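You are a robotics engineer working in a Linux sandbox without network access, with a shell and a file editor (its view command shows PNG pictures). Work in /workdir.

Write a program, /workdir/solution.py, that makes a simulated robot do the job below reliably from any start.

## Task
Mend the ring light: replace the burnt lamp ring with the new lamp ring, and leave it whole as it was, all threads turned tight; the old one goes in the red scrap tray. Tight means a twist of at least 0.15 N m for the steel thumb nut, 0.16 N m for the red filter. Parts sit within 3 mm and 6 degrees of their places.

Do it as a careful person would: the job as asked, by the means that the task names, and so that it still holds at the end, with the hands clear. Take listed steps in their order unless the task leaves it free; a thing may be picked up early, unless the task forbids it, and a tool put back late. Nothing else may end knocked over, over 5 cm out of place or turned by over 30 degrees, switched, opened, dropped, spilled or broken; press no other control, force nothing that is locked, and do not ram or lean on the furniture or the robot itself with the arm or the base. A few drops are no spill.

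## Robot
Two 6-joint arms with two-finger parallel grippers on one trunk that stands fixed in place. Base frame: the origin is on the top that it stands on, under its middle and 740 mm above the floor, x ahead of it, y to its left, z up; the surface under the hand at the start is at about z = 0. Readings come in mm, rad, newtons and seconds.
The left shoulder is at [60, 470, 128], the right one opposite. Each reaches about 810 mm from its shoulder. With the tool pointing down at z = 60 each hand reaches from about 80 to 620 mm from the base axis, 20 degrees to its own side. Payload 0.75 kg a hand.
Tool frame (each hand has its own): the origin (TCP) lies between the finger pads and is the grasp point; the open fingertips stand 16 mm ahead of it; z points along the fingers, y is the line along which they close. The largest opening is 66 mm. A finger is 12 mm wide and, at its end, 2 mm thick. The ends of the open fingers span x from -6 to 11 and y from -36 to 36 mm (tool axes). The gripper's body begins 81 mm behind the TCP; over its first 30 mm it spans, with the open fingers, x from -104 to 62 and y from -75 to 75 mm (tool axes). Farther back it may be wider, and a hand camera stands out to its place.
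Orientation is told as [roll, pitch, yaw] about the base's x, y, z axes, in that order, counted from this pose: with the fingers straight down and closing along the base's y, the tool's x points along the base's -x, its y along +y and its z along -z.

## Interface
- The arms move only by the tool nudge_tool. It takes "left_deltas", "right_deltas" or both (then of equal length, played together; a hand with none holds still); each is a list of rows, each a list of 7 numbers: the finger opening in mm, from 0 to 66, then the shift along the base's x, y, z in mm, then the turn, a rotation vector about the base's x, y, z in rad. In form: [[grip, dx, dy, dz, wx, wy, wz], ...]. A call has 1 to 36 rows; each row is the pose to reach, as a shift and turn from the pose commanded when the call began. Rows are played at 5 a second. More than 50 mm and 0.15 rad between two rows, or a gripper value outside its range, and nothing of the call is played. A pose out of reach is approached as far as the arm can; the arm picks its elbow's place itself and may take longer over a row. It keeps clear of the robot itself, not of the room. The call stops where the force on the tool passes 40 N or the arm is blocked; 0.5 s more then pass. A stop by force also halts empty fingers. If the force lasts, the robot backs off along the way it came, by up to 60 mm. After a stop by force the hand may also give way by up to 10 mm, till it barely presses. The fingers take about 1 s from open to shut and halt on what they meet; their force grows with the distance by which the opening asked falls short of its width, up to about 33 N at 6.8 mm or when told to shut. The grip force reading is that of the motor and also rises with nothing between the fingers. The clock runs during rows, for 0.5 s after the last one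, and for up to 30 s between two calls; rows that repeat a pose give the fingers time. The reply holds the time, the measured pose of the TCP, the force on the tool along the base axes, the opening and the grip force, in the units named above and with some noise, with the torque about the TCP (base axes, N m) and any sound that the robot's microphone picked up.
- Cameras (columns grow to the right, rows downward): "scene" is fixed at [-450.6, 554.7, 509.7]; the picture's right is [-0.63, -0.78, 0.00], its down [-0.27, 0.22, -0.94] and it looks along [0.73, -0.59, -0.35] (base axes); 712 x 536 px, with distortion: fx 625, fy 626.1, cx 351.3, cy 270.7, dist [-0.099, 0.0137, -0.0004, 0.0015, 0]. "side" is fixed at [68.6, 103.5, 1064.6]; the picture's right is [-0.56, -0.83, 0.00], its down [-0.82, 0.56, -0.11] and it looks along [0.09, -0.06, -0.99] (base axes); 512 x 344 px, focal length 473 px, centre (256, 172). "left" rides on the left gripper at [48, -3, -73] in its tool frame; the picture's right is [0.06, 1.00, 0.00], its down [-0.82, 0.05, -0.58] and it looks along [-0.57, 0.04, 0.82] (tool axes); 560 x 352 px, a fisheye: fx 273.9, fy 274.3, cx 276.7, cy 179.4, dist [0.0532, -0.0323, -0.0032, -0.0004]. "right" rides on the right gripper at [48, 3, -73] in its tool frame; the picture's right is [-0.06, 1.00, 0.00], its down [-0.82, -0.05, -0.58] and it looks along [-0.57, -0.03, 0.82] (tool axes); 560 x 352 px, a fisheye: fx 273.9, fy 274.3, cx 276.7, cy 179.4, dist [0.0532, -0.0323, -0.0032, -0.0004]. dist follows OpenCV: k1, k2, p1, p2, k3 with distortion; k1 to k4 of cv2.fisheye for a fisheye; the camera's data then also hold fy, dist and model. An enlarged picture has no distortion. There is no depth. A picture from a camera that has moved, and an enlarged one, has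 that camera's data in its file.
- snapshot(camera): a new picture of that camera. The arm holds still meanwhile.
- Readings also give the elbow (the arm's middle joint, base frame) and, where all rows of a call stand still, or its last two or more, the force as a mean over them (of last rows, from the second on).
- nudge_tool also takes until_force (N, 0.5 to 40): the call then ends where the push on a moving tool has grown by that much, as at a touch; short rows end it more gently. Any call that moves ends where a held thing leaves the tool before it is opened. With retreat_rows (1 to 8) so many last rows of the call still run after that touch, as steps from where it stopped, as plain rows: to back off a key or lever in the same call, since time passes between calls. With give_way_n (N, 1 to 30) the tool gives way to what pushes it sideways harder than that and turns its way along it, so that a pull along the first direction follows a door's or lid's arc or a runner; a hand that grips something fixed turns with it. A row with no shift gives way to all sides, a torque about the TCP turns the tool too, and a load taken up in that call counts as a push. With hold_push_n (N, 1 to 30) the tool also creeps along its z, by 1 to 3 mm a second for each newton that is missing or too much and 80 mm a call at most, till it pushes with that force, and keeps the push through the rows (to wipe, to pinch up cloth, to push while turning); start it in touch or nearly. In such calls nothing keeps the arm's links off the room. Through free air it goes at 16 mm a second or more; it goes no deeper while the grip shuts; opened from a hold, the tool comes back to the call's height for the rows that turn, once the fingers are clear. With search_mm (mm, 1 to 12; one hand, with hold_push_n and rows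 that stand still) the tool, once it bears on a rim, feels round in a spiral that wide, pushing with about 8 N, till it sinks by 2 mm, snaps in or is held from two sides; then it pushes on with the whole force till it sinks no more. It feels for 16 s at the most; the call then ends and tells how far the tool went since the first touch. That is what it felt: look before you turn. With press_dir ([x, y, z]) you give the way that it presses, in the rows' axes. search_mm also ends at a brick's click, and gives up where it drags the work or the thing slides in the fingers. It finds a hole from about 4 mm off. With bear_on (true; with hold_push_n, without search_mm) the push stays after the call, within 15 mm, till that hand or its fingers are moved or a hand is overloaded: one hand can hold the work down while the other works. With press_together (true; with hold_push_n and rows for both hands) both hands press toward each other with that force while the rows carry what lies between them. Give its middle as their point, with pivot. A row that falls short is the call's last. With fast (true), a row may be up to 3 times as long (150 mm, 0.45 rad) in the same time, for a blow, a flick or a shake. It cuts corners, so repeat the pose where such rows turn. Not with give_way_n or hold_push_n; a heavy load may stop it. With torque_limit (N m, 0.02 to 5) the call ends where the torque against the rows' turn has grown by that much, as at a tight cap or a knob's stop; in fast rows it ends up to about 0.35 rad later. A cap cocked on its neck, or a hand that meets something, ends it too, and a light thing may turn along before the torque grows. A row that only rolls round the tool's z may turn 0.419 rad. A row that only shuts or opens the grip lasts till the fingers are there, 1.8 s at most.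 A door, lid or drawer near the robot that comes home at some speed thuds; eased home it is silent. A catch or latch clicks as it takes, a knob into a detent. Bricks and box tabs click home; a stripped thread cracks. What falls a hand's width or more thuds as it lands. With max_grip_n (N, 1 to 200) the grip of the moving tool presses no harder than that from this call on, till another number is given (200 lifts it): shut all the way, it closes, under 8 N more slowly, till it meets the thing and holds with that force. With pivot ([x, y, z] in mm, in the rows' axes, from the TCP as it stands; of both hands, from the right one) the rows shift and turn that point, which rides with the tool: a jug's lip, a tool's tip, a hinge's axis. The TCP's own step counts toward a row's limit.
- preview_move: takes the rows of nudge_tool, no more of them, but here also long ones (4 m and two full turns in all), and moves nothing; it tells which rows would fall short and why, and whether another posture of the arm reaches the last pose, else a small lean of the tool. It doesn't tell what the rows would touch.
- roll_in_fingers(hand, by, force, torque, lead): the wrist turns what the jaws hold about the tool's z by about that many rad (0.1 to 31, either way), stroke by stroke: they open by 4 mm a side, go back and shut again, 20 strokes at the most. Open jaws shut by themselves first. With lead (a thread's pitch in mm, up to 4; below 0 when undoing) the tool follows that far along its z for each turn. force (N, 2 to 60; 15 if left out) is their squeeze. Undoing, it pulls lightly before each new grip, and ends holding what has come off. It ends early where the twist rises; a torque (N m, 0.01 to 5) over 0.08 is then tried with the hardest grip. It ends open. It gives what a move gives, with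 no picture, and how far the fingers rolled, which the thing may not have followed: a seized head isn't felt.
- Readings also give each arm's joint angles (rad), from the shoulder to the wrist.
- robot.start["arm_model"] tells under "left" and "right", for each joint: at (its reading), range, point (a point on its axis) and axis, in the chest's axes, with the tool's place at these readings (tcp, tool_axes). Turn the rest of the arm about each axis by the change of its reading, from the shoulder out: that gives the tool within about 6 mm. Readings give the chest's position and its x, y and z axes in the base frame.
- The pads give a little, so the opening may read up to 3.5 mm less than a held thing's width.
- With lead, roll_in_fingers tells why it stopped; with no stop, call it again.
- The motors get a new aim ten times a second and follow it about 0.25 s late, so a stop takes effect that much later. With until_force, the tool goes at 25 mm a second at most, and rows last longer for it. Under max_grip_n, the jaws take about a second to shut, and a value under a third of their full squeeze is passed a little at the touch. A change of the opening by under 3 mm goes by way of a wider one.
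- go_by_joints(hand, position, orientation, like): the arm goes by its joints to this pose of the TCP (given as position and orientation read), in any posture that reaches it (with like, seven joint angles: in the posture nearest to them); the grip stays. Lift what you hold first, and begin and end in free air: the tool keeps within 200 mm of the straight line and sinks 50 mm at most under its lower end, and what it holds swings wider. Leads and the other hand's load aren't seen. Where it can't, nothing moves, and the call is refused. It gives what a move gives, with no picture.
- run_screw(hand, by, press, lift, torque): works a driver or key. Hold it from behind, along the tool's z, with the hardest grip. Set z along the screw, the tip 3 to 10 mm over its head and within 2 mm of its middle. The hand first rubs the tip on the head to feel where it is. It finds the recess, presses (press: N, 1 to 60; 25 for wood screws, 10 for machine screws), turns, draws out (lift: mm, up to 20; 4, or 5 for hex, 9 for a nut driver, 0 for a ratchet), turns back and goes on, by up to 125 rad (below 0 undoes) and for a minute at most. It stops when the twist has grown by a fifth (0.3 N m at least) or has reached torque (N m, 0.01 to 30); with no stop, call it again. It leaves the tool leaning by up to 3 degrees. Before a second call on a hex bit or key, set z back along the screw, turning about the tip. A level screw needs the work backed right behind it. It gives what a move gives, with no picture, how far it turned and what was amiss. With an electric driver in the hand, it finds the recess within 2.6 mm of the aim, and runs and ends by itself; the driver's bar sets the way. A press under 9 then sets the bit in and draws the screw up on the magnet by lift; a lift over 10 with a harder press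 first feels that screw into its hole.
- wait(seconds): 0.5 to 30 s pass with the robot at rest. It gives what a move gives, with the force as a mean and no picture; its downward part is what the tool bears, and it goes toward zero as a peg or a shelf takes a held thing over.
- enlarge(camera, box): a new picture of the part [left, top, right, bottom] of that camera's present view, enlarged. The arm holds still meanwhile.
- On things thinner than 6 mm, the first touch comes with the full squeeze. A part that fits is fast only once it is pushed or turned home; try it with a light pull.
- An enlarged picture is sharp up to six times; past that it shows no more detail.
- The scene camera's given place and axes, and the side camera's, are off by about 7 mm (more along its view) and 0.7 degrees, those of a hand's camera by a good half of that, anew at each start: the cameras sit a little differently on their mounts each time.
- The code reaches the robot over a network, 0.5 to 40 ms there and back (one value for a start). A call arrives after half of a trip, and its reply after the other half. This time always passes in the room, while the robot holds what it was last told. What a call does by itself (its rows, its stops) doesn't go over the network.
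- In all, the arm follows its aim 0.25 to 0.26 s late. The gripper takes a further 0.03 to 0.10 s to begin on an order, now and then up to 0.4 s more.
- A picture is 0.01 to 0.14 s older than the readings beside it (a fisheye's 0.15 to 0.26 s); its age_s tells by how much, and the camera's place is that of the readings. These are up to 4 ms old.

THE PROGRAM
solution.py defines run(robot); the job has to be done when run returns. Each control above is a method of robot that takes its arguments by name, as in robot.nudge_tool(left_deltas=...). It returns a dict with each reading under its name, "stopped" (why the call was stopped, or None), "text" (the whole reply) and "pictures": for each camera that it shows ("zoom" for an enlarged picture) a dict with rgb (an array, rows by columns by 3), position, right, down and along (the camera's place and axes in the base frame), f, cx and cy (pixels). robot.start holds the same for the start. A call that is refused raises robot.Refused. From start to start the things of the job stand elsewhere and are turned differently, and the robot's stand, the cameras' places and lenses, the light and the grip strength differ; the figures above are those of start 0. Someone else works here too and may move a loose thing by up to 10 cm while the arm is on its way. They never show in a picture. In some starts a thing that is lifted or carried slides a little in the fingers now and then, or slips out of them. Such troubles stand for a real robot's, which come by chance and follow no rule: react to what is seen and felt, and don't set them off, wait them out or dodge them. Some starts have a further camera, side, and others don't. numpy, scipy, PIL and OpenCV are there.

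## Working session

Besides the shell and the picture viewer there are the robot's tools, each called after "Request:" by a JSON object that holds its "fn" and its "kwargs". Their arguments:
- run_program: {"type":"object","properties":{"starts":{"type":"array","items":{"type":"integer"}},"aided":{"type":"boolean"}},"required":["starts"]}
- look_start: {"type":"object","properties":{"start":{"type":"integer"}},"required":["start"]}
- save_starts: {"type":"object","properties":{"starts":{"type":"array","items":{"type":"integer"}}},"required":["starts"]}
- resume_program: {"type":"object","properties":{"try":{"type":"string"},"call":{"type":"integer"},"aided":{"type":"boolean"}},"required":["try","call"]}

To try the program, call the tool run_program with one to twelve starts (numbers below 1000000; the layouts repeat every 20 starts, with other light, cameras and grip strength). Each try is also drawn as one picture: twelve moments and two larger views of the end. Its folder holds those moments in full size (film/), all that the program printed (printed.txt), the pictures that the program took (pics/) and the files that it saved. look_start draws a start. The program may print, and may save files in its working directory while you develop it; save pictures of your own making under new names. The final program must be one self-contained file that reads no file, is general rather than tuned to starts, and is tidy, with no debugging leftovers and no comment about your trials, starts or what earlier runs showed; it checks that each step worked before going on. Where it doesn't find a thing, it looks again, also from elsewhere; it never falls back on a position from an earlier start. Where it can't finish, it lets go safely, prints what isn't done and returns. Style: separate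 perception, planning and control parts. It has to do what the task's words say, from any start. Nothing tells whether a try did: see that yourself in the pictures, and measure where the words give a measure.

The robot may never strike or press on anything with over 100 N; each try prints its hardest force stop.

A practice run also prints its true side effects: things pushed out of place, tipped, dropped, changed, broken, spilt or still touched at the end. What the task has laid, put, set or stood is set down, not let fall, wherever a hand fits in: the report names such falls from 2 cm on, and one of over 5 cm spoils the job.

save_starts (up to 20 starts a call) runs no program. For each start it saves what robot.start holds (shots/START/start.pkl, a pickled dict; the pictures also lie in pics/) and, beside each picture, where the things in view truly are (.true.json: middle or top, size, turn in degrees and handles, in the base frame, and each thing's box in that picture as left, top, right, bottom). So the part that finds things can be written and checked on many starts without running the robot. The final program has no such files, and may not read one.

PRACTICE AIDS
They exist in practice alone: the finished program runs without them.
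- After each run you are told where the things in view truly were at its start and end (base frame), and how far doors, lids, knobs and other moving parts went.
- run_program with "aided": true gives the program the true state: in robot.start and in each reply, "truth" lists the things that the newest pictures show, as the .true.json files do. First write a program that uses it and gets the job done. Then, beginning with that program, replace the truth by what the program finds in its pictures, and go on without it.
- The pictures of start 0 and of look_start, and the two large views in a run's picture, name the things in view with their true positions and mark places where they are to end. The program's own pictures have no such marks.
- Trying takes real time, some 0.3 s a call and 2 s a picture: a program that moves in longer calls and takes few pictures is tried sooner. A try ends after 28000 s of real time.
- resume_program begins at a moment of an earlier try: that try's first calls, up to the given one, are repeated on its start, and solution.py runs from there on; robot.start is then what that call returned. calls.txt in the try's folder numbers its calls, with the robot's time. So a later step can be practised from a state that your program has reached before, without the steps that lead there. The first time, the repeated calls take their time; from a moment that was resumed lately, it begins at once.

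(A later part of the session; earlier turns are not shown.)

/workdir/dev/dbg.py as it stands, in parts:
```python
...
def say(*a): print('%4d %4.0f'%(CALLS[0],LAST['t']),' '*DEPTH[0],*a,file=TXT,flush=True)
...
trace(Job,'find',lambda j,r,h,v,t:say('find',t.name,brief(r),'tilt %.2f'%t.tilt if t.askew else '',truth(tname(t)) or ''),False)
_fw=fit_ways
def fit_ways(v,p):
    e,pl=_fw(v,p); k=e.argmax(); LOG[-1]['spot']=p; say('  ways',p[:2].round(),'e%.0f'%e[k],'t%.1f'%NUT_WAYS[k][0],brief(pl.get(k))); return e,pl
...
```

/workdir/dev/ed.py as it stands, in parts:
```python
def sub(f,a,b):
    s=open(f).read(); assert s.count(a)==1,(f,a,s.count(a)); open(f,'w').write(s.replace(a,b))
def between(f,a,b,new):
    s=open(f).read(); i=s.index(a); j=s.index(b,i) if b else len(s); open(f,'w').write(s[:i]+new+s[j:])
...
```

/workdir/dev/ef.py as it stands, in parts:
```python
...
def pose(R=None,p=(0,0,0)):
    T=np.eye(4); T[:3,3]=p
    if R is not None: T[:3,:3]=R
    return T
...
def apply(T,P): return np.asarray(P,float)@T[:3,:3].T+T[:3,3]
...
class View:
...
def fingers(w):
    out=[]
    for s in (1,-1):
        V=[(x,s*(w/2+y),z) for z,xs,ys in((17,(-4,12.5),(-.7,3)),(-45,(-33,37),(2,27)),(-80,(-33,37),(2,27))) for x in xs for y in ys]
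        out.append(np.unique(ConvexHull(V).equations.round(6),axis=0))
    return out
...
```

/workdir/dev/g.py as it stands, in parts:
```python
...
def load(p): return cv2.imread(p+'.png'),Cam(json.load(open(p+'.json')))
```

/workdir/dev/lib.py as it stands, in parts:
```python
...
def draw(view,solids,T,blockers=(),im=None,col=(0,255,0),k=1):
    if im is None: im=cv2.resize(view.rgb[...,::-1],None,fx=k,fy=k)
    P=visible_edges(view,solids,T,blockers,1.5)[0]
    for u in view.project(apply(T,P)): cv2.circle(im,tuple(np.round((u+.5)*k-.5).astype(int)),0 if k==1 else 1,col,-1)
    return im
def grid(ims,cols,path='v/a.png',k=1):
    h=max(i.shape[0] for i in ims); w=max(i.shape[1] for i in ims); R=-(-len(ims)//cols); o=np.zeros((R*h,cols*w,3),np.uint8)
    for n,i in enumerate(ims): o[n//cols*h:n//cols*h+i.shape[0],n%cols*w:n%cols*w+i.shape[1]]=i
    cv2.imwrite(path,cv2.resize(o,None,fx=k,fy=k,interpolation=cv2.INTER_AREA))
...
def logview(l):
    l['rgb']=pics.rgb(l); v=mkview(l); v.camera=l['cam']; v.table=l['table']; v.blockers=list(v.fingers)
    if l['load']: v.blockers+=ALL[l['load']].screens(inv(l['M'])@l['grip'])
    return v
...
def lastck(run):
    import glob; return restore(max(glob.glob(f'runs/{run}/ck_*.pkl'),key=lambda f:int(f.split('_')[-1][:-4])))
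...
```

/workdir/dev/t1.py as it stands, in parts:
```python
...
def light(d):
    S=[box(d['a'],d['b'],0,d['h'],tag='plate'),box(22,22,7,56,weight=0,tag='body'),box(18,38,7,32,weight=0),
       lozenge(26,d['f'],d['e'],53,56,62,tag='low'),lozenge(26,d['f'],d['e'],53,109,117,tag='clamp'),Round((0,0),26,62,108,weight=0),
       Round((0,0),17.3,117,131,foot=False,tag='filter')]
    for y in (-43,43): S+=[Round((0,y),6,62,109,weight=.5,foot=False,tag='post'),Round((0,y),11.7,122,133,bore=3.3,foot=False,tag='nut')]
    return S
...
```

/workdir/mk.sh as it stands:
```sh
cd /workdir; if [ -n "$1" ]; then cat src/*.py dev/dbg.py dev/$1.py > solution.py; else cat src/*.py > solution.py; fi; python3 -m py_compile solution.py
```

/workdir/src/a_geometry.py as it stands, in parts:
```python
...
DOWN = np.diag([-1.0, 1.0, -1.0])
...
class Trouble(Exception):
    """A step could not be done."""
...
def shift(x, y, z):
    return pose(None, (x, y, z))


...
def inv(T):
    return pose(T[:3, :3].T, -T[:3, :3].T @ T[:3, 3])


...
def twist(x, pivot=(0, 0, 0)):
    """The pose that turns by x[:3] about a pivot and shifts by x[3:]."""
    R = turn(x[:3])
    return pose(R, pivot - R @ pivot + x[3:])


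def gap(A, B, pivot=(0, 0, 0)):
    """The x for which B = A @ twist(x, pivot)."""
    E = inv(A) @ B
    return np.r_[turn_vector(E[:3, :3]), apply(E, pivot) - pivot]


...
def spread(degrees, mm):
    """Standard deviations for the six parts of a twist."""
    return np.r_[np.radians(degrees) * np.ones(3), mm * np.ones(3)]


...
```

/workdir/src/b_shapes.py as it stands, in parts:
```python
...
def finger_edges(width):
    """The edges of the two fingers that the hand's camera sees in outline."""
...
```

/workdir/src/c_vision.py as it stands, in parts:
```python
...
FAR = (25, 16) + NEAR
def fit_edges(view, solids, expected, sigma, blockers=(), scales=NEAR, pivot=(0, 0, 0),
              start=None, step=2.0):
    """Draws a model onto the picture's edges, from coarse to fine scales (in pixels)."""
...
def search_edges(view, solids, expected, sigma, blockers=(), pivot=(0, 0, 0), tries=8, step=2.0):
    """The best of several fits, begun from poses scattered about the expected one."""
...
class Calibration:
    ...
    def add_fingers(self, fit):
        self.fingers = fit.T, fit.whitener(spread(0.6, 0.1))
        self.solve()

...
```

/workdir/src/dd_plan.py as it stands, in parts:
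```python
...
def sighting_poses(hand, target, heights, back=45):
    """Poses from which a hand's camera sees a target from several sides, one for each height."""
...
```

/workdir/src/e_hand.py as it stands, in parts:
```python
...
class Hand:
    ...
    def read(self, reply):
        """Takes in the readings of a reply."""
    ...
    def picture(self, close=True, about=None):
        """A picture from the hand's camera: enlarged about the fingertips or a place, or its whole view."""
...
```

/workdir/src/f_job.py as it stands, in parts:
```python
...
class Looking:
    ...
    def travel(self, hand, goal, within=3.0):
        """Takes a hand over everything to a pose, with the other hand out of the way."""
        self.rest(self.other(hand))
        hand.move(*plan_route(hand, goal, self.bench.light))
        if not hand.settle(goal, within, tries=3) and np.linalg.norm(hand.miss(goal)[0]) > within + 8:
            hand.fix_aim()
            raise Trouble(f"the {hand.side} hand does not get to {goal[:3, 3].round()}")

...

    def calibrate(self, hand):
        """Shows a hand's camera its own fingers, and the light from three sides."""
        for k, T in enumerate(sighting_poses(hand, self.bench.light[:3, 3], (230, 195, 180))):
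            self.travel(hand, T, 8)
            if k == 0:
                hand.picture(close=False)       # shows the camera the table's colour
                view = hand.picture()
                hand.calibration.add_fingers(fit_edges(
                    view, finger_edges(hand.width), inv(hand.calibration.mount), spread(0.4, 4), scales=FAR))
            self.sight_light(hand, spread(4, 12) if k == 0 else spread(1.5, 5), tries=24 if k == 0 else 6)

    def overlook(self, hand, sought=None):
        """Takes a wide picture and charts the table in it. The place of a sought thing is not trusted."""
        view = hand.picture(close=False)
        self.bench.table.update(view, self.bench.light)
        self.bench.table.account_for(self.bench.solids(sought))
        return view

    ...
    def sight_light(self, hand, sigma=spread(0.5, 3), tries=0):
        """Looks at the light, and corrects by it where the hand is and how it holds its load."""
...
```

```bash
cd /workdir; cut -c1-200 runs/043_start176/log.txt | head -70; sed -n 120,150p src/b_shapes.py; cat dev/lib.py
```

```text
   0    0  > survey
   2    2   > seek_light
   4    8    travel left [200. 110. 290.]/-35 [ 1.5 -0.3  4.2] 
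   5    8    sight 0.70 [-2.3  0.3 -0.   0.2  1.6  8.2]
   5    8   > calibrate left
   6   12    travel left [234.7  67.  230. ]/-66 [ 0.4 -0.5  4.9] 
   9   12    sight 0.71 [-0.2  0.4  0.2  0.2 -0.4  0.6]
  10   18    travel left [269.7  67.8 195. ]/-112 [-1.   0.3  1. ] 
  11   18    sight 0.75 [-0.   0.2 -0.1  2.2 -2.7 -0.9]
  12   23    travel left [210.8  41.4 180. ]/-20 [ 0.6 -0.8  0.6] 
  13   23    sight 0.63 [ 0.4 -0.3  0.1 -4.2  3.9  1.7]
  14   27   travel left [200. 110. 290.]/-35 [-1.5 -0.3  0. ] 
  15   27   find scrap tray None  [([230.0, -270.0, 14.0], -90.0, 0)]
  15   27   find new lamp ring None  [([212.0, -101.0, 7.0], 22.0, 0)]
  16   30   travel left [290. 210. 320.]/-0 [ 1.5 -0.2 -1.4] 
  17   30   find scrap tray None  [([230.0, -270.0, 14.0], -90.0, 0)]
  17   30   find new lamp ring None  [([212.0, -101.0, 7.0], 22.0, 0)]
  18   33   travel left [100. 220. 320.]/-0 [-0.2 -1.7  0.2] 
  19   33   find scrap tray [ 229.6 -279.1    0. ]/-177  [([230.0, -270.0, 14.0], -90.0, 0)]
  19   33   find new lamp ring [ 205.1 -109.2    0. ]/0  [([212.0, -101.0, 7.0], 22.0, 0)]
  19   33   > calibrate right
  21   42    travel right [236.8 -16.  230. ]/69 [1.2 0.4 2.7] 
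  24   42    sight 0.69 [ 2.1  1.8  0.8 -1.9 11.9  0.9]
  25   47    travel right [211.7   8.5 195. ]/23 [ 0.2 -0.8  7.1] 
  26   47    sight 0.60 [ 0.1 -0.   0.2  2.5  0.8  0.6]
  27   53    travel right [271.8 -14.9 180. ]/115 [0.6 0.6 1.9] 
  28   53    sight 0.67 [-0.1 -0.   0.  -3.2 -0.1  0.1]
  29   58   travel right [ 200. -110.  290.]/35 [-0.9  2.7  0.1] 
  30   58   find scrap tray [ 230.4 -273.     0. ]/-179  [([230.0, -270.0, 14.0], -90.0, 0)]
  30   58   find new lamp ring [ 207.3 -105.2    0. ]/-0  [([212.0, -101.0, 7.0], 22.0, 0)]
  31   61   travel right [ 290. -210.  320.]/-0 [-1.8 -3.1 -0.1] 
  32   61   find scrap tray [ 232.2 -275.6    0. ]/1  [([230.0, -270.0, 14.0], -90.0, 0)]
  32   61   find new lamp ring None  [([212.0, -101.0, 7.0], 22.0, 0)]
  33   64   travel right [ 100. -220.  320.]/-0 [-0.6  0.9 -0.1] 
  34   64   find scrap tray [ 228.7 -271.2    0. ]/1  [([230.0, -270.0, 14.0], -90.0, 0)]
  34   64   find new lamp ring [ 204.9 -102.4    0. ]/0  [([212.0, -101.0, 7.0], 22.0, 0)]
  34   64  > take_off red filter
  34   64   > unscrew left red filter
  34   64    > approach left red filter -2.35
  36   74     travel left [251.1  24.  164.1]/-135 [ 0.4 -0.8  2.3] 
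  38   75     sight 0.79 [-0.1  0.5  0.   5.2 -4.  -1.5]
  39   77     settle 0.9 True [-0.3  0.8 -0.7]
  40   77     sight 0.76 [-0.  -0.1 -0.1 -0.7  0.3  0. ]
  43   81     settle 0.9 True [ 0.6  0.1 -0.7]
  44   83    roll -0.70 [250.7  24.2 144.5] yaw -95 w 0.1 F [ 0.7 -0.9 -3.5] tw -0.04
  44   83   ! unscrew the fingers are off the red filter
  44   83  > clear_hands
  46   86   push [ 0.6 -1.1 -4. ] [250.2  25.2 174. ] yaw -95 w 13.9 F [-2.3  5.9 -3.3] tw -0.02
  46   86  > locate red filter
  47   87   travel left [253.1  26.  170. ]/-89 [-0.2  0.9  0.1] 
  49   88   sight 0.57 [-0.1 -0.2 -0.1 -0.8  2.4 -0.1]
  49   88   lift red filter 0.65 [(124.0, -90.0, 0)] 
  49   88  > take_off red filter
  49   88   > unscrew left red filter
  49   88    > approach left red filter -2.35
  51   93     travel left [251.1  24.  164.1]/-135 [-0.   0.2  1.3] 
  53   94     sight 0.77 [ 0.1  0.3  0.1  0.6 -3.3 -0.4]
  54   95     settle 0.9 True [-0.4  0.2  1.5]
  55   95     sight 0.76 [-0.  -0.1 -0.1  0.6  0.1  1.1]
  57   98     settle 0.9 True [-0.4 -0.7 -1.1]
  58  100    roll -0.70 [252.4  24.2 146.1] yaw -95 w 0.0 F [ 0.1  0.  -3.2] tw -0.00
  58  100   ! unscrew the fingers are off the red filter
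  58  100  > clear_hands
  60  102   push [-0.2 -0.5  0.6] [252.3  25.4 169.4] yaw -95 w 13.8 F [ 0.3 -1.5  0.4] tw 0.00
  60  102  > locate red filter
  61  104   travel left [253.1  26.  170. ]/-89 [-2.6 -1.6  1.7] 
  63  105   sight 0.58 [-0.1 -0.  -0.  -1.5  2.8 -1.5]
  63  105   lift red filter 0.64 [(124.0, -90.0, 0)] 
  63  105  > take_off red filter
  63  105   > unscrew left red filter

def lozenge(z0, z1, **options):
    """The outline that the lamp clamp and the shelf under the rings share."""
    half = [(26, -14), (26, 14), (10, 52.9), (-10, 52.9)]
    return Prism(half + [(-x, -y) for x, y in half], z0, z1, **options)


# The gripper, in its tool frame.
TIP = 16.0              # the fingertips stand this far ahead of the TCP
WIDEST = 66.0


def finger_edges(width):
    """The edges of the two fingers that the hand's camera sees in outline."""
    edges = [[(8.5, -0.18, 16), (-1.4, -0.18, 16.1)],
             [(-1.6, -0.15, 15.7), (-14.5, 3.43, -19.6)],
             [(8.63, 1.9, 15.1), (15.8, 17.37, -20.4)]]
    return [Wire([[(x, side * (width / 2 + y), z) for x, y, z in edge]
                  for edge in edges for side in (1, -1)])]


def finger_hulls(width):
    """The bounding planes of each finger, a little generous."""
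    levels = ((17, (-3.5, 10.5), (-0.8, 3)), (-45, (-27, 25), (3, 30)), (-80, (-33, 37), (3, 30)))
    hulls = []
    for side in (1, -1):
        corners = [(x, side * (width / 2 + y), z) for z, xs, ys in levels for x in xs for y in ys]
        hulls.append(np.unique(ConvexHull(corners).equations.round(6), axis=0))
    return hulls


import pickle,sys,os
os.chdir('/workdir')
for f in sorted(os.listdir('src')):
    if f.endswith('.py'): exec(open('src/'+f).read())
np.set_printoptions(precision=2,suppress=True,linewidth=170)
def mkview(l):
    v=View(dict(rgb=l['rgb'],f=l['f'][0],fy=l['f'][1],cx=l['c'][0],cy=l['c'][1],right=[1,0,0],down=[0,1,0],along=[0,0,1],position=[0,0,0],model=l.get('model'),dist=l.get('dist')))
    v.fingers=[p@l['M'] for p in finger_hulls(l['width'])]; return v
def draw(view,solids,T,blockers=(),im=None,col=(0,255,0),k=1):
    if im is None: im=cv2.resize(view.rgb[...,::-1],None,fx=k,fy=k)
    P=visible_edges(view,solids,T,blockers,1.5)[0]
    for u in view.project(apply(T,P)): cv2.circle(im,tuple(np.round((u+.5)*k-.5).astype(int)),0 if k==1 else 1,col,-1)
    return im
def grid(ims,cols,path='v/a.png',k=1):
    h=max(i.shape[0] for i in ims); w=max(i.shape[1] for i in ims); R=-(-len(ims)//cols); o=np.zeros((R*h,cols*w,3),np.uint8)
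    for n,i in enumerate(ims): o[n//cols*h:n//cols*h+i.shape[0],n%cols*w:n%cols*w+i.shape[1]]=i
    cv2.imwrite(path,cv2.resize(o,None,fx=k,fy=k,interpolation=cv2.INTER_AREA))
sys.path.insert(0,'/workdir/dev'); import pics
def logview(l):
    l['rgb']=pics.rgb(l); v=mkview(l); v.camera=l['cam']; v.table=l['table']; v.blockers=list(v.fingers)
    if l['load']: v.blockers+=ALL[l['load']].screens(inv(l['M'])@l['grip'])
    return v
ALL={p.name:p for p in list_parts()}; ALL['new lamp ring']=replace(ALL['burnt lamp ring'],name='new lamp ring',colour='green')
def restore(path):
    class U(pickle.Unpickler):
        def persistent_load(s,n): return None if n=='robot' else globals()[n]
    return U(open(path,'rb')).load()
def lastck(run):
    import glob; return restore(max(glob.glob(f'runs/{run}/ck_*.pkl'),key=lambda f:int(f.split('_')[-1][:-4])))
def mapim(room): H=room.heights; return cv2.resize(np.uint8(np.clip((H>0)*60+H*1.3,0,255))[::-1,::-1],None,fx=2,fy=2)[...,None].repeat(3,2)
```

```bash
cd /workdir; cat > dev/t176.py <<'E'
exec(open('/workdir/dev/lib.py').read())
j=lastck('043_start176'); L=pics.load('043_start176')
ims=[]
for h,n in zip(j.hands,(8,23)):
    c=h.calibration
    print(h.side,'x',c.x[:6]*57.3,c.x[6:9]*57.3,c.x[9:12],c.x[12:])
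    l=[l for l in L if l['n']==n][0]; v=logview(l)
    fit=fit_edges(v,finger_edges(l['width']),inv(l['M']),spread(.4,4),scales=FAR)
    print(' M before',gap(c.nominal_mount,l['M'])*[57,57,57,1,1,1])
    print(' fit',fit.score,gap(c.nominal_mount,inv(fit.T))*[57,57,57,1,1,1],l['width'])
    im=draw(v,finger_edges(l['width']),inv(l['M']),col=(0,0,255),k=1.3); im=draw(v,finger_edges(l['width']),fit.T,im=im,k=1.3)
    f2=search_edges(v,finger_edges(l['width']),inv(c.nominal_mount),spread(.4,4),tries=16)
    print(' search',f2.score,gap(c.nominal_mount,inv(f2.T))*[57,57,57,1,1,1])
    im=draw(v,finger_edges(l['width']),f2.T,im=im,col=(255,255,0),k=1.3); ims.append(im)
grid(ims,2,k=.8)
E
python3 dev/t176.py
```

```text
left x [-0.28  0.36  1.48 -1.64 -0.35 -0.41] [ 0.33 -0.25  0.16] [ 0.98  5.66 -2.64] [-11.81 -10.97  -1.19]
 M before [ 0.    0.04  0.03 -0.36  0.4  -0.27]
 fit 0.620304103992215 [ 0.25 -0.14  1.12  0.84  5.56 -2.83] 66.1
 search 0.6244955733825152 [ 0.22 -0.17  1.    0.55  5.09 -1.59]
right x [ 1.37  1.03 -1.15 -2.28  1.27  1.79] [ 0.04 -0.34 -0.1 ] [-3.38  2.94  0.13] [ 0.79 -8.54  2.75]
 M before [0. 0. 0. 0. 0. 0.]
 fit 0.9404857980190637 [-0.13 -0.3  -0.   -3.43  2.69  0.15] 65.7
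 search 0.9404017469756937 [-0.13 -0.3  -0.   -3.43  2.69  0.15]
```

View /workdir/v/a.png

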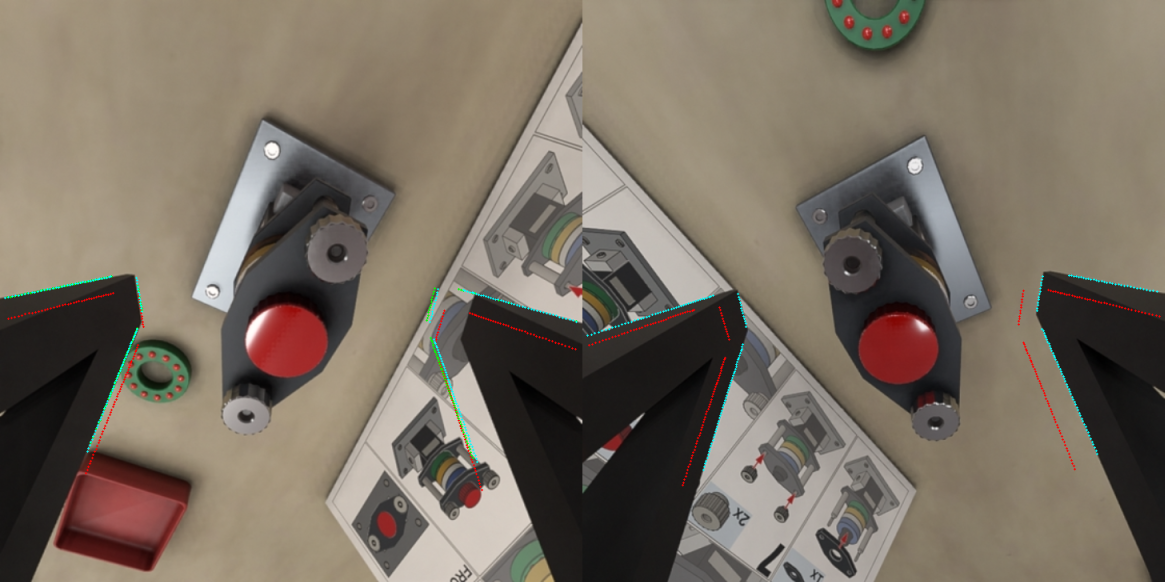

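```bash
cd /workdir; cat runs/042_start176/pics/010_zoom.json; echo; ls shots | wc -l; ls runs | wc -l; cat > dev/fingers.py <<'E'
exec(open('/workdir/dev/lib.py').read())
import glob,json,re
# collect the finger pictures (first three zooms of each hand's calibration) of every start number
def collect():
    out={}
    for run in sorted(glob.glob('runs/0*')):
        n=int(run.split('start')[1].split('_')[0]) if 'start' in run else None
        if int(run[5:8])<18 or not os.path.exists(run+'/pics/000_left.json'): continue
        F=sorted(glob.glob(run+'/pics/*.png'),key=lambda f:int(os.path.basename(f).split('_')[0]))
        F=[f for f in F if not os.path.basename(f).startswith('000')]
        kinds=[os.path.basename(f).split('_')[1][:-4] for f in F[:30]]
        for side in ('left','right'):
            for i in range(len(kinds)-5):
                if kinds[i]==side and kinds[i+1:i+5]==['zoom']*4 and kinds[i+5]==side:
                    out[n,side]=(run,F[i+2:i+5]); break
    return out
def view(f):
    d=json.load(open(f[:-4]+'.json')); d['rgb']=cv2.imread(f)[...,::-1]; return View(d)
st=pickle.load(open(glob.glob('shots/*/start.pkl')[0],'rb'))
def nominal(side):
    R=Rotation.from_euler('xyz',st[side+'_orientation']).as_matrix()@DOWN
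    return inv(pose(R,st[side+'_position']))@View(st['pictures'][side]).camera
if __name__=='__main__':
    C=collect(); print(len(C)); X=[]
    for (n,side),(run,F) in C.items():
        M=nominal(side); r=[]
        for f in F:
            fit=fit_edges(view(f),finger_edges(66),inv(M),spread(.4,4),scales=FAR); r.append(np.r_[fit.score,gap(M,inv(fit.T))*[57,57,57,1,1,1]])
        r=np.array(r); X.append(r[r[:,0].argmax()])
        if r[:,0].min()<.82 or np.ptp(r[:,4:],axis=0).max()>1.2: print(n,side,r[:,0],X[-1][1:],np.ptp(r[:,4:],axis=0))
    X=np.array(X); print(X.mean(0),X.std(0),X.min(0),X.max(0),sep='\n')
E
python3 dev/fingers.py
```

```text
{"position": [213.7, 120.6, 302.7], "right": [0.8835, 0.468, -0.0219], "down": [0.387, -0.7028, 0.597], "along": [0.2641, -0.5358, -0.802], "f": 429.6, "cx": 279.0, "cy": 369.7, "age_s": 0.186}
20
214
36
176 left [0.62 0.98 0.57] [ 0.24  0.1  -0.11 -3.28  1.12  8.47] [ 4.17  4.49 12.8 ]
[ 0.98 -0.02  0.02 -0.01 -0.68 -0.47  0.01]
[0.01 0.12 0.19 0.21 2.71 2.55 4.17]
[ 0.95 -0.3  -0.43 -0.41 -4.92 -6.5  -9.26]
[0.99 0.26 0.35 0.4  6.33 3.55 8.47]
```

```bash
cd /workdir; cp -r src /tmp/src_bak12; cat dev/ed.py; grep -n "^def \|^class " src/d_find.py; sed -n '/^def find_light/,/^def find_loose/p' src/d_find.py | head -60; nproc; cat > dev/fingers2.py <<'E'
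import sys; sys.argv=['x']; __name__='x'
exec(open('/workdir/dev/fingers.py').read())
import time
def old(v,w,M): return fit_edges(v,finger_edges(w),inv(M),spread(.4,4),scales=FAR)
def new(v,w,M,tries):
    fits=[search_edges(v,finger_edges(w),inv(M@shift(0,0,a)),spread(.4,4),tries=tries) for a in (0,-8,8)]
    return max(fits,key=lambda f:f.score)
C=collect(); rng=np.random.default_rng(1); R={}
for (n,side),(run,F) in C.items():
    V=[view(f) for f in F]; true=inv(max((old(v,66,nominal(side)) for v in V),key=lambda f:f.score).T)
    for v in V:
        for k in range(2):
            M=true@twist(rng.normal(size=6)*np.r_[np.radians([.3]*3),4,4,7])
            for name,f in (('old',lambda:old(v,66,M)),('new2',lambda:new(v,66,M,2)),('new6',lambda:new(v,66,M,6))):
                t=time.time(); fit=f(); R.setdefault(name,[]).append((fit.score,np.linalg.norm(apply(fit.T,(3,0,16))-apply(inv(true),(3,0,16))),time.time()-t))
for name,r in R.items():
    r=np.array(r); bad=r[:,1]>1
    print(name,len(r),'bad',bad.sum(),'max score of bad',r[bad,0].max(initial=0),'min score of good',r[~bad,0].min(),'err',np.percentile(r[~bad,1],[50,99]),'t',r[:,2].mean())
E
time python3 dev/fingers2.py
```

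```text
def sub(f,a,b):
    s=open(f).read(); assert s.count(a)==1,(f,a,s.count(a)); open(f,'w').write(s.replace(a,b))
def between(f,a,b,new):
    s=open(f).read(); i=s.index(a); j=s.index(b,i) if b else len(s); open(f,'w').write(s[:i]+new+s[j:])
H='src/e_hand.py'; J='src/f_job.py'; P='src/dd_plan.py'; B='src/bb_parts.py'; F='src/d_find.py'; V='src/c_vision.py'; D='dev/dbg.py'; G='src/a_geometry.py'; S='src/b_shapes.py'
13:def table_colour(view):
19:def colours_at(view, Q):
25:def has_colour(view, Q, colour):
34:def colour_share(view, Q, colour, blockers=()):
40:def looks_bare(view, Q):
47:def face_points(thing):
53:class Overhead:
113:def propose(view, thing, level, count=8):
126:def find_loose(view, thing, level=0.0, wanted=lambda p: True):
149:def most_agreed(sightings):
157:def propose_lumps(view, radius, known):
176:def slide_outline(view, overhead, solids, T):
192:def fit_ways(view, near):
211:def beyond_outline(solid, x, eye, points):
219:def find_tray(view, tray, wanted):
249:def find_held(view, part, expected):
261:def find_on_light(view, part, light, others, lifts):
275:def find_light(view, parts):
def find_light(view, parts):
    """The fit of the whole light under the red filter, or None if the view doesn't show it."""
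    cap, solids = parts[-1], light_solids(parts)
    top = np.add(cap.seat, UP * cap.height)
    for guess in propose(view, cap, cap.seat[2], count=20):
        if colour_share(view, apply(inv(view.camera) @ guess, face_points(cap)), cap.colour) < 0.4:
            continue
        guesses = [inv(view.camera) @ guess @ standing(np.negative(cap.seat), yaw)
                   for yaw in np.arange(-0.5, 0.5, 1 / 8) * math.pi]
        fits = [fit_edges(view, solids, T, spread(5, 12), view.blockers, NEAR[:-2], top, step=4)
                for T in guesses]
        fit = search_edges(view, solids, max(fits, key=lambda f: f.score).T, spread(3, 5), view.blockers, top)
        if fit.score > 0.5 and tilt_of(view.camera @ fit.T) < 0.2:
            return fit
    return None


2
old 216 bad 11 max score of bad 0.743894820360452 min score of good 0.845698518187542 err [0.07 0.18] t 0.031974867538169575
new2 216 bad 4 max score of bad 0.5398842082330031 min score of good 0.8465584027431067 err [0.06 0.18] t 0.13211452298694187
new6 216 bad 3 max score of bad 0.6774398087712629 min score of good 0.8465584027431067 err [0.06 0.18] t 0.3489454432770058
real	1m58.331s
user	1m57.531s
sys	0m0.205s
```

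```bash
cd /workdir; diff -r src /tmp/src_bak12 && echo same; python3 - <<'E'
exec(open('dev/ed.py').read())
sub(F,'def find_held(view, part, expected):','''def find_fingers(view, width, mount):
    """The fit of the hand's own fingers, or None. A camera's seat is least sure along its view."""
    fits = [search_edges(view, finger_edges(width), inv(mount @ shift(0, 0, ahead)), spread(0.4, 4))
            for ahead in (0, -8, 8)]
    best = max(fits, key=lambda fit: fit.score)
    return best if best.score > 0.8 else None


def find_held(view, part, expected):''')
between(J,'    def calibrate(self, hand):','    def overlook(','''    def calibrate(self, hand):
        """Shows a hand's camera the light from three sides, and its own fingers until they are made out."""
        calibration = hand.calibration
        for k, T in enumerate(sighting_poses(hand, self.bench.light[:3, 3], (230, 195, 180))):
            self.travel(hand, T, 8)
            if k == 0:
                hand.picture(close=False)       # shows the camera the table's colour
            if not calibration.fingers:
                fit = find_fingers(hand.picture(), hand.width, calibration.mount)
                if fit:
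                    calibration.add_fingers(fit)
            self.sight_light(hand, spread(4, 12) if k == 0 else spread(1.5, 5), tries=24 if k == 0 else 6)
        if not calibration.fingers:
            raise Trouble(f"the {hand.side} camera does not make out its fingers")

''')
E
sed -n 1,75p src/dd_plan.py
```

```text
same
# ======================================================================================
# Planning
# ======================================================================================

TRAVEL = 170.0      # at this height of the TCP, a held part clears the light
HOVER = 62.0        # from this height of the TCP, a thing on the table is looked at
GAP = 14.0          # the open fingers are this much wider than a part
LEAN_REACH = 80.0   # a leaning tool reaches this much farther than an upright one
BEHIND = 90.0       # from this far behind the light on, tall things may stand in the way


class Table:
    """What is known of the table top: where it is bare, and how high things stand on it."""

    CELL = 3.0
    CORNER = np.array([-180.0, -630.0])
    SHAPE = (300, 420)
    # What is not known is taken to rise from where the bare table ends, like a card that leans back.
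    SLOPES = np.array([1.5, 20.0])

    def __init__(self):
        self.bare = np.zeros(self.SHAPE, bool)
        self.points = lifted(self.CORNER + np.indices(self.SHAPE).reshape(2, -1).T * self.CELL, 0)

    def update(self, view, light):
        """Takes in a view. Only a steep look, past the light, can show that a place is taken."""
        eye, bare = view.camera[:3, 3], self.bare.reshape(-1)
        slant = np.linalg.norm(self.points - eye * [1, 1, 0], axis=1) / eye[2]
        cells = np.flatnonzero(slant < 1.4)
        Q = apply(inv(view.camera), self.points[cells])
        seen = view.sees(Q)
        cells, Q = cells[seen], Q[seen]
        free = looks_bare(view, Q)
        steep = unhidden(Q, slant[cells] < 0.6, screens([block(35, 65, 0, 140)], inv(view.camera) @ light))
        bare[cells[free | steep]] = free[free | steep]

    def open_ground(self):
        """The bare cells, without specks, and without small patches such as those on a print."""
        bare = ~ndimage.binary_opening(~self.bare, np.ones((3, 3)), border_value=1)
        patches = ndimage.label(ndimage.binary_opening(bare, np.ones((6, 6))))[0]
        return (patches > 0) & (np.bincount(patches.ravel())[patches] >= 600)

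    def openness(self, p, width):
        """The share of bare table round a thing. There is little of it round a printed picture."""
        cells = np.round((circle(p[:2], 0.7 * width + 22, 40)[0] - self.CORNER) / self.CELL).astype(int)
        inside = ((cells >= 0) & (cells < self.SHAPE)).all(1)
        return self.open_ground()[tuple(cells[inside].T)].sum() / len(cells)

    def covered(self, solid, T, margin):
        """The cells under a solid that stands at T."""
        near = np.flatnonzero(abs(self.points - T[:3, 3]).max(1) < 110)
        walls = solid.planes[:-2]
        inside = (apply(inv(T), self.points[near])[:, :2] @ walls[:, :2].T + walls[:, 3] < margin).all(1)
        return np.unravel_index(near[inside], self.SHAPE)

    def account_for(self, solids):
        """Counts the cells under and round known (solid, pose) pairs as bare."""
        for solid, T in solids:
            self.bare[self.covered(solid, T, 14)] = True

    def heights(self, solids, hollows):
        """The height of each cell. The arguments list (solid, pose); a hollow cuts out what is no higher."""
        known = np.zeros(self.SHAPE)
        for solid, T in solids:
            cells = self.covered(solid, T, 1)
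            known[cells] = np.maximum(known[cells], T[2, 3] + solid.z1)
        for solid, T in hollows:
            cells = self.covered(solid, T, -1)
            known[cells] *= known[cells] > T[2, 3] + solid.z1 + 1
        ground = self.open_ground()
        unknown = ndimage.distance_transform_edt(~ground, self.CELL * self.SLOPES)
        unknown[np.flatnonzero(ground.any(1))[-1] - 5:] = 1000      # a wall may stand behind the table
        return np.maximum(known, unknown)
```

```bash
cd /workdir; python3 - <<'E'
exec(open('dev/ed.py').read())
sub(D,"_fw=fit_ways\n","""_ff=find_fingers
def find_fingers(v,w,M):
    r=_ff(v,w,M); say('fingers',r and ('%.2f'%r.score,gap(M,inv(r.T))*[57,57,57,1,1,1])); return r
_fw=fit_ways
""")
E
sh mk.sh full && echo built; awk 'length>110' src/*.py; df -h /workdir | tail -1
```

```text
built
/dev/vda        252G  7.5G   74G  10% /
```

Request:
{"fn": "run_program", "kwargs": {"starts": [176], "aided": true}}

```text
start 176: the program ran to its end; ended at 1390 s after 869 calls; force stops 0; side effects: none; picture: runs/044_start176/film.png
truly, at the start (base frame, mm): lamp ring middle [212.0, -101.0, 7.0], turned 22.0 degrees; reflector ring middle [260.0, 30.0, 82.0], turned -90.0 degrees; diffuser ring middle [260.0, 30.0, 93.0], turned -90.0 degrees; polariser ring middle [260.0, 30.0, 103.0], turned -90.0 degrees; lamp clamp middle [260.0, 30.0, 113.0], turned -90.0 degrees; steel thumb nut middle [260.0, 73.0, 125.0], turned -90.0 degrees; steel thumb nut middle [260.0, -13.0, 125.0], turned -90.0 degrees; red filter middle [260.0, 30.0, 124.0], turned -90.0 degrees; burnt lamp ring middle [260.0, 30.0, 69.0], turned -90.0 degrees; red scrap tray top [230.0, -270.0, 4.0], turned -90.0 degrees; ring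 light leaflet middle [465.0, 46.0, 133.0], turned -81.0 degrees; scrap tray middle [230.0, -270.0, 14.0], turned -90.0 degrees
truly, at the end (base frame, mm): lamp ring middle [260.0, 29.0, 69.0], turned 123.0 degrees; reflector ring middle [259.0, 30.0, 82.0], turned -88.0 degrees; diffuser ring middle [260.0, 31.0, 93.0], turned -89.0 degrees; polariser ring middle [260.0, 30.0, 103.0], turned -89.0 degrees; lamp clamp middle [261.0, 31.0, 113.0], turned -90.0 degrees; steel thumb nut middle [260.0, 73.0, 125.0], turned 167.0 degrees; steel thumb nut middle [260.0, -13.0, 125.0], turned 175.0 degrees; red filter middle [260.0, 30.0, 124.0], turned -68.0 degrees; burnt lamp ring middle [228.0, -273.0, 11.0], turned 1.0 degrees; red scrap tray top [230.0, -275.0, 4.0], turned -90.0 degrees; scrap tray middle [230.0, -275.0, 14.0], turned -90.0 degrees; notebook middle [550.0, 490.0, 7.0], turned -82.0 degrees; pen pot middle [600.0, -470.0, 49.0], turned -90.0 degrees
The ring light is mended.
```

```bash
cd /workdir; ls -l --time-style=full-iso runs/044_start176 | head -8; uptime; grep -n "fingers\|!\|cpu" runs/044_start176/log.txt | cut -c1-150; awk '/> scrap/,/> put_on/' runs/044_start176/log.txt | cut -c1-210; grep -n "TRAY" src/*.py
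```

```text
total 218036
-rw-r--r-- 1 agent agent    19639 1970-01-01 00:00:00.000000000 +0000 calls.txt
-rw-r--r-- 1 agent agent 13811382 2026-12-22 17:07:31.444990733 +0000 ck_162.pkl
-rw-r--r-- 1 agent agent 13812674 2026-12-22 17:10:19.608254850 +0000 ck_232.pkl
-rw-r--r-- 1 agent agent 13813390 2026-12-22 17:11:06.377552444 +0000 ck_258.pkl
-rw-r--r-- 1 agent agent 13814120 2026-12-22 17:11:48.859895698 +0000 ck_284.pkl
-rw-r--r-- 1 agent agent 13814274 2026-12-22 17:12:37.352476246 +0000 ck_308.pkl
-rw-r--r-- 1 agent agent 13814427 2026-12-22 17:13:21.627402312 +0000 ck_334.pkl
 17:36:43 up  5:18,  0 users,  load average: 0.00, 0.03, 0.03
7:   8   12    fingers ('0.97', array([ 0.2,  0.1, -0. , -2.7,  1.1,  9.4]))
24:  23   44    fingers ('0.91', array([-0.1, -0.3, -0. , -3.5,  2.7,  0.1]))
692: 869 1390  cpu 69.790598821
 347  602  > scrap burnt lamp ring
 347  602   > park left [left right]
 348  607    travel left [157.9 -66.3 170. ]/-19 [-0.7  0.1 -1.5] 
 350  609    travel left [112.5 -50.8  62. ]/-19 [-0.2 -0.3 -0.6] 
 351  609    grip [ 1.6  0.  -0.  -0.   0.3  0. ] w 50.9 at [110.2 -49.6  42.6] [([114.0, -41.0, 49.0], -20.0, 1)]
 353  612    push [-1.1  0.7  1.4] [113.6 -51.6  23.7] yaw -19 w 50.9 F [ 0.3  3.1 -2.1] tw 0.02
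 354  613    push [-0.5  2.3 -0.7] [113.1 -53.   23.7] yaw -19 w 50.9 F [-0.1 -3.8  0.2] tw -0.02
 355  614    push [-0.4  1.3 -1.3] [112.9 -52.1  22.3] yaw -19 w 50.9 F [-0.1  3.4 -0.7] tw 0.00
 356  615    push [-0.8  1.7 -2.8] [113.3 -52.5  21.8] yaw -19 w 50.9 F [ 0.6 -2.1  0. ] tw -0.03
 357  617    push [-0.8  1.9 -3.9] [113.4 -52.6  20.9] yaw -19 w 50.9 F [ 0.   6.  -0.1] tw -0.00
 358  618    push [-1.1  1.9 -5.9] [113.6 -52.6  20.9] yaw -19 w 50.9 F [-0.1  4.8  1.6] tw -0.04
 359  619    push [-1.2  2.7 -8.1] [113.7 -53.3  21.1] yaw -19 w 50.9 F [0.2 3.7 6.5] tw -0.01
 359  619    touch True 1.1 [0.2 3.7 6.5]
 361  622    push [0.2 0.4 1.3] [113.7 -55.1  60.7] yaw -19 w 63.0 F [-0.6  3.9 -0.5] tw -0.04
 362  622    find burnt lamp ring [110.  -52.5   0. ]/71  [([116.0, -44.0, 7.0], -20.0, 0)]
 362  622    lower_to [110. -50.   0.]/71 True
 362  622   > fetch right burnt lamp ring
 362  622    > pick_up right burnt lamp ring
 364  633     travel right [112.7 -53.4  62. ]/-19 [0.8 2.6 0.9] 
 366  634     find burnt lamp ring [108.5 -49.    0. ]/71  [([116.0, -44.0, 7.0], -20.0, 0)]
 368  636     travel right [111.1 -49.9  37. ]/-19 [-1.  -0.4 -0.8] 
 369  636     find burnt lamp ring [108.  -48.7   0. ]/71  [([116.0, -44.0, 7.0], -20.0, 0)]
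 370  638     settle 1.2 True [-0.8 -0.9  1.7]
 372  641     push [0.2 0.6 0.6] [111.1 -48.9  52.5] yaw -19 w 51.1 F [ 0.5  4.7 -1.3] tw -0.00
 373  641     grip [-0.  -0.1 -0.  -0.1 -0.7  2.3] w 51.1 at [109.1 -48.3  34.8] [([116.0, -44.0, 42.0], -20.0, 1)]
 374  646   travel right [ 232.6 -275.6   96.7]/1 [0.3 0.  1.9] 
 375  646   find scrap tray [ 226.6 -272.9    0. ]/2  [([230.0, -270.0, 14.0], -90.0, 0)]
 376  646   grip [-0.1 -0.2 -0.  -0.1 -0.8  2.2] w 51.1 at [ 230.3 -275.7   77. ] [([232.0, -273.0, 80.0], 0.0, 0)]
 378  650   push [0.3 1.  1.7] [ 228.4 -273.8   25.1] yaw 1 w 51.1 F [-0.7  0.1 -2.1] tw 0.05
 379  651   push [-0.6 -0.1  0.2] [ 229.2 -272.7   24.6] yaw 1 w 51.1 F [0.8 0.7 2.1] tw -0.03
 380  652   push [-0.7 -0.8 -1.5] [ 229.3 -271.9   24.3] yaw 1 w 51.1 F [-0.2 -0.4  7.3] tw 0.03
 380  652   touch True 2.5 [-0.2 -0.4  7.3]
 382  655   push [0.8 1.3 1.3] [ 228.4 -273.2   60.7] yaw 1 w 62.7 F [-1.3 -1.7 -1.1] tw -0.05
 383  655   find burnt lamp ring [ 226.9 -276.9    4. ]/-180  [([228.0, -273.0, 11.0], 1.0, 0)]
 383  655   lower_to [ 226.6 -272.9    4. ]/91 True
 383  655  > put_on new lamp ring
src/bb_parts.py:32:TRAY_INSIDE = (45.0, 55.0)
src/bb_parts.py:33:TRAY_FLOOR = 4.0
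src/bb_parts.py:101:            return [block(*np.add(TRAY_INSIDE, 4.5), z, top)]
src/f_job.py:30:        hollows = [(block(*TRAY_INSIDE, 0, self.tray.height), self.tray.place)] * (self.tray in self.loose())
src/f_job.py:34:        return self.tray.place is not None and (abs(apply(inv(self.tray.place), p)[:2]) < TRAY_INSIDE).all()
src/f_job.py:39:        return PLATE[2] if on_plate else TRAY_FLOOR * self.in_tray(p)
src/f_job.py:144:            return find_loose(view, thing, TRAY_FLOOR, wanted)
src/f_job.py:391:            grasp = plan_grasp(hand, self.bench.room(), part, before @ shift(0, 0, TRAY_FLOOR),
src/f_job.py:402:                self.lower_to(hand, standing(found[:3, 3] + UP * TRAY_FLOOR, yaw_of(grasp.place)))
```

```bash
cd /workdir; sed -n 76,212p src/dd_plan.py; sed -n 1,22p src/bb_parts.py
```

```text
class Room:
    """The free space above the table at one moment."""

    LAYER = 4.0

    def __init__(self, heights):
        self.heights = heights
        self.distances = np.array([cv2.distanceTransform(np.uint8(heights <= z), cv2.DIST_L2, 5)
                                   for z in np.arange(0, 220, self.LAYER)])

    def distance(self, points):
        """How far each point is, sideways, from anything that stands nearly as high or higher."""
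        cells = np.round((points[..., :2] - Table.CORNER) / Table.CELL).astype(int)
        cells = np.clip(cells, 0, np.array(Table.SHAPE) - 1)
        layers = np.clip((points[..., 2] - 2) // self.LAYER, 0, len(self.distances) - 1).astype(int)
        return (self.distances[layers, cells[..., 0], cells[..., 1]] - 0.5) * Table.CELL

    def clearance(self, T, opening):
        """The free space round a gripper at T, and so on its way straight up from there."""
        return self.distance(apply(T, gripper_points(opening))).min()


@dataclass
class Grasp:
    """A thing's pose on the table, and its pose in the frame of the tool that holds it there."""

    place: np.ndarray
    grip: np.ndarray

    @property
    def tool(self):
        return self.place @ inv(self.grip)


def plan_grasp(hand, room, thing, place, liked_yaw, grips=None, margin=2):
    """How to hold a thing at a place: with room round the tool, and upright.

    A round thing is held near a liked yaw, another one the same way round as before.
    """
    if hand.spare_reach(place[:3, 3] + UP * HOVER) < (-LEAN_REACH if thing.cornered else 8):
        return None
    if thing.round:
        yaws = liked_yaw + np.radians(np.arange(-90, 270, 10))
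    else:
        yaws = yaw_of(place) + np.array([0] if thing.tilt else [0, math.pi])
    options, opening = [], min(WIDEST, thing.width + GAP)
    for rank, grip in enumerate(grips or thing.grasps()):
        for yaw in yaws:
            grasp = Grasp(standing(place[:3, 3], yaw), grip)
            clearance = room.clearance(grasp.tool, opening)
            merit = min(clearance, 25) + 1.5 * min(clearance, 10)
            merit -= 2 * abs(wrap(yaw_of(grasp.tool) - liked_yaw)) if thing.round else 6 * (yaw - yaws[0])
            if clearance > margin - thing.cornered:
                options.append((merit - 17 * (rank > 0) - rank, grasp))
    for _, grasp in sorted(options, key=lambda option: -option[0]):
        way_up = [grasp.tool, at_height(grasp.tool, HOVER)]
        if tilt_of(grasp.grip) > 0.15:
            way_up += [hand.drawn_in(at_height(grasp.tool, z), 5) for z in (100, 135, TRAVEL)]
        if all(hand.attains(T) and room.clearance(T, opening) > 0 for T in way_up):
            return grasp
    return None


def plan_parking(hands, others, room, part, light, liked_yaw, avoid=()):
    """A free place near the light at which all these hands can hold a part.

    Places that the other hands reach too are kept for passing things on.
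    """
    points = lifted(np.mgrid[60:480:10, -420:421:10].reshape(2, -1).T, 0)
    free = room.distance(points) - (55 if part.kind == "clamp" else part.width / 2 + 15)
    spare = np.min([hand.spare_reach(points + UP * HOVER) for hand in hands], axis=0)
    inward = np.min([np.linalg.norm((points - hand.shoulder)[:, :2], axis=1) for hand in hands], axis=0)
    away = np.linalg.norm(points - light[:3, 3], axis=1)
    allowed = (free > 6) & (spare > 12) & (inward > 210) & (away > 115)
    for p in avoid:
        allowed &= np.linalg.norm(points - p, axis=1) > 60
    cost = abs(away - 160) + 6 * np.maximum(0, 25 - free) + 3 * np.maximum(0, 70 - spare)
    cost += np.maximum(0, 300 - inward) + 3 * np.maximum(0, points[:, 0] - light[0, 3] - BEHIND)
    for hand in others:
        cost += 10 * np.clip(hand.spare_reach(points + UP * HOVER) + 50, 0, 50)
    holds = [(hand, hand.grip) for hand in hands if hand.load] + [(hand, part.grasps()[0]) for hand in hands]
    turns = np.arange(8) * math.pi / 4 if part.tilt and not part.round else [0]
    for margin in (16, 9, 5):
        for i in [i for i in np.argsort(cost) if allowed[i]][:300:2]:
            for place in [standing(points[i], liked_yaw + math.pi / 2 + angle) for angle in turns]:
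                if all(plan_grasp(h, room, part, place, liked_yaw, [grip], margin) for h, grip in holds):
                    return place
    raise Trouble(f"there is no free place for the {part.name}")


def in_front(T, light):
    """A pose drawn back, as far as is needed, from what stands behind the light."""
    return T if light is None else shift(min(0, light[0, 3] + BEHIND - T[0, 3]), 0, 0) @ T


def plan_route(hand, goal, light):
    """Poses that lead up to the travel height, across, and down to a goal, all within reach.

    A leaning tool travels upright, and leans and straightens well away from the mast.
    Behind the light the tool goes only straight in and out, so that it cuts no corner.
    """
    def rise(T):
        high = upright = hand.drawn_in(at_height(T, max(T[2, 3], TRAVEL)))
        if tilt_of(T) > 0.15:
            outward = max(1, 170 / np.linalg.norm(T[:2, 3]))
            upright = hand.drawn_in(pointing_down(high[:3, 3] * [outward, outward, 1], yaw_of(T)))
        straight_up = at_height(T, max(T[2, 3], min(TRAVEL, hand.ceiling(T))))
        return [straight_up, high, upright, in_front(upright, light)]

    if apart(goal, hand.tool) < 12 and np.linalg.norm(hand.miss(goal)[1]) < 0.2:
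        return [goal]
    return rise(hand.tool) + rise(goal)[::-1] + [goal]


def plan_looks(hand, room, light, target, height):
    """Up to three poses, with room round the hand, from which its camera sees a target."""
    poses = [in_front(T, light) for back in (45, 130)
             for T in sighting_poses(hand, target, [height] * 5, back)]
    return [T for T in poses if hand.attains(T) and room.clearance(T, WIDEST) > 12][:3]


def survey_poses(hand):
    """Poses from which a hand's camera overlooks its side of the table."""
    side = np.sign(hand.shoulder[1])
    views = ((200, 110, 290, -35), (290, 210, 320, 0), (100, 220, 320, 0), (270, 20, 290, 0),
             (190, 60, 290, -150), (20, 200, 300, -120), (330, 420, 300, 0))
    return [pointing_down((x, side * y, z), side * math.radians(yaw)) for x, y, z, yaw in views]


def sighting_poses(hand, target, heights, back=45):
    """Poses from which a hand's camera sees a target from several sides, one for each height."""
    towards = target - hand.shoulder
    yaws = math.atan2(towards[1], towards[0]) + np.array([0, -0.8, 0.8, -1.6, 1.6])
    return [hand.drawn_in(at_height(pointing_down(target - back * heading(yaw), yaw), z), 25)
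            for yaw, z in zip(yaws, heights)]


@lru_cache(maxsize=None)
def gripper_points(opening):
    """Points that fill the gripper, in sheets at rising heights above the fingertips."""
    inner = opening / 2
    sheets = [(h - 8, -2.5 - 0.36 * h, 9 + 0.27 * h, inner, inner + min(2 + 0.43 * h, 30))
              for h in range(8, 100, 8)]
    sheets += [(h, 30, 64, 0, 30) for h in (84, 98, 112)]
    sheets += [(h, *box) for h in (95, 111) for box in ((-37, 37, 0, 77), (-104, -30, 0, 50))]
    sheets += [(h, -104, 80, 0, 77) for h in (128, 150)] + [(h, -50, 50, 0, 50) for h in (185, 220, 255)]
    return np.array([(x, side * y, TIP - h) for h, x0, x1, y0, y1 in sheets for side in (1, -1)
                     for x in np.linspace(x0, x1, 2 + int((x1 - x0) / 8))
                     for y in np.linspace(y0, y1, 2 + int((y1 - y0) / 8))])


# The robot's own mast, in the base frame.
MAST = [Round(56, 0, 62), Round(37, 0, 104), Round(26, 0, 150, (-7, 0)), Round(30, 0, 500, (-28, 0))]

# The ring light, with its origin on the table under the barrel and its posts along y.
POST_Y = 43.0
BARREL_TOP = 126.0
STUD_TOP = 130.0
LEAD = 1.0 / (2 * math.pi)      # the threads' advance for each radian
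```

```bash
cd /workdir; python3 - <<'E'
import pickle
L=pickle.load(open('runs/044_start176/log.pkl','rb')); last=None; ln=None
for l in L:
    for t in l['truth'] or []:
        if t['name']=='scrap tray':
            if t['centre']!=last: print(ln,'->',l['n'],l['side'],t['centre'],t['yaw'],l['load'])
            last=t['centre']; ln=l['n']
E
grep -n "lower_to\|> pick_up" runs/044_start176/log.txt | cut -c1-100
```

```text
None -> 5 left [230.0, -270.0, 14.0] -90.0 None
376 -> 383 right [230.0, -275.0, 14.0] -90.0 None
88:  99  169   lower_to [210. 180.   0.]/-59 True
138: 162  301   lower_to [ 300. -130.    0.]/151 True
189: 232  438   lower_to [280. 180.   0.]/-99 True
212: 258  473   lower_to [110. 170.   0.]/1 True
235: 284  507   lower_to [270. 260.   0.]/21 True
257: 308  544   lower_to [340. 320.   0.]/-139 True
279: 334  584   lower_to [180. 260.   0.]/-39 True
305: 362  622    lower_to [110. -50.   0.]/71 True
307: 362  622    > pick_up right burnt lamp ring
324: 383  655   lower_to [ 226.6 -272.9    4. ]/91 True
327: 383  655    > pick_up right new lamp ring
348: 409  695     lower_to [110. -50.   0.]/91 True
349: 409  695    > pick_up left new lamp ring
387: 454  753    > pick_up left reflector ring
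419: 483  789    > pick_up left diffuser ring
458: 530  852    > pick_up left polariser ring
487: 556  883    > pick_up left lamp clamp
526: 596  928    > pick_up left left thumb nut
576: 680 1081    > pick_up right right thumb nut
632: 768 1237    > pick_up left red filter
```

```bash
cd /workdir; sh mk.sh && cp solution.py dev/solution_045.py; md5sum solution.py; awk 'length>110' solution.py; diff dev/solution_041.py solution.py
```

```text
767359adae4925e962213b6ea922606a  solution.py
948a949,956
> def find_fingers(view, width, mount):
>     """The fit of the hand's own fingers, or None. A camera's seat is least sure along its view."""
>     fits = [search_edges(view, finger_edges(width), inv(mount @ shift(0, 0, ahead)), spread(0.4, 4))
>             for ahead in (0, -8, 8)]
>     best = max(fits, key=lambda fit: fit.score)
>     return best if best.score > 0.8 else None
> 
> 
1585c1593,1594
<         """Shows a hand's camera its own fingers, and the light from three sides."""
---
>         """Shows a hand's camera the light from three sides, and its own fingers until they are made out."""
>         calibration = hand.calibration
1590,1592c1599,1602
<                 view = hand.picture()
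<                 hand.calibration.add_fingers(fit_edges(
<                     view, finger_edges(hand.width), inv(hand.calibration.mount), spread(0.4, 4), scales=FAR))
---
>             if not calibration.fingers:
>                 fit = find_fingers(hand.picture(), hand.width, calibration.mount)
>                 if fit:
>                     calibration.add_fingers(fit)
1593a1604,1605
>         if not calibration.fingers:
>             raise Trouble(f"the {hand.side} camera does not make out its fingers")
```

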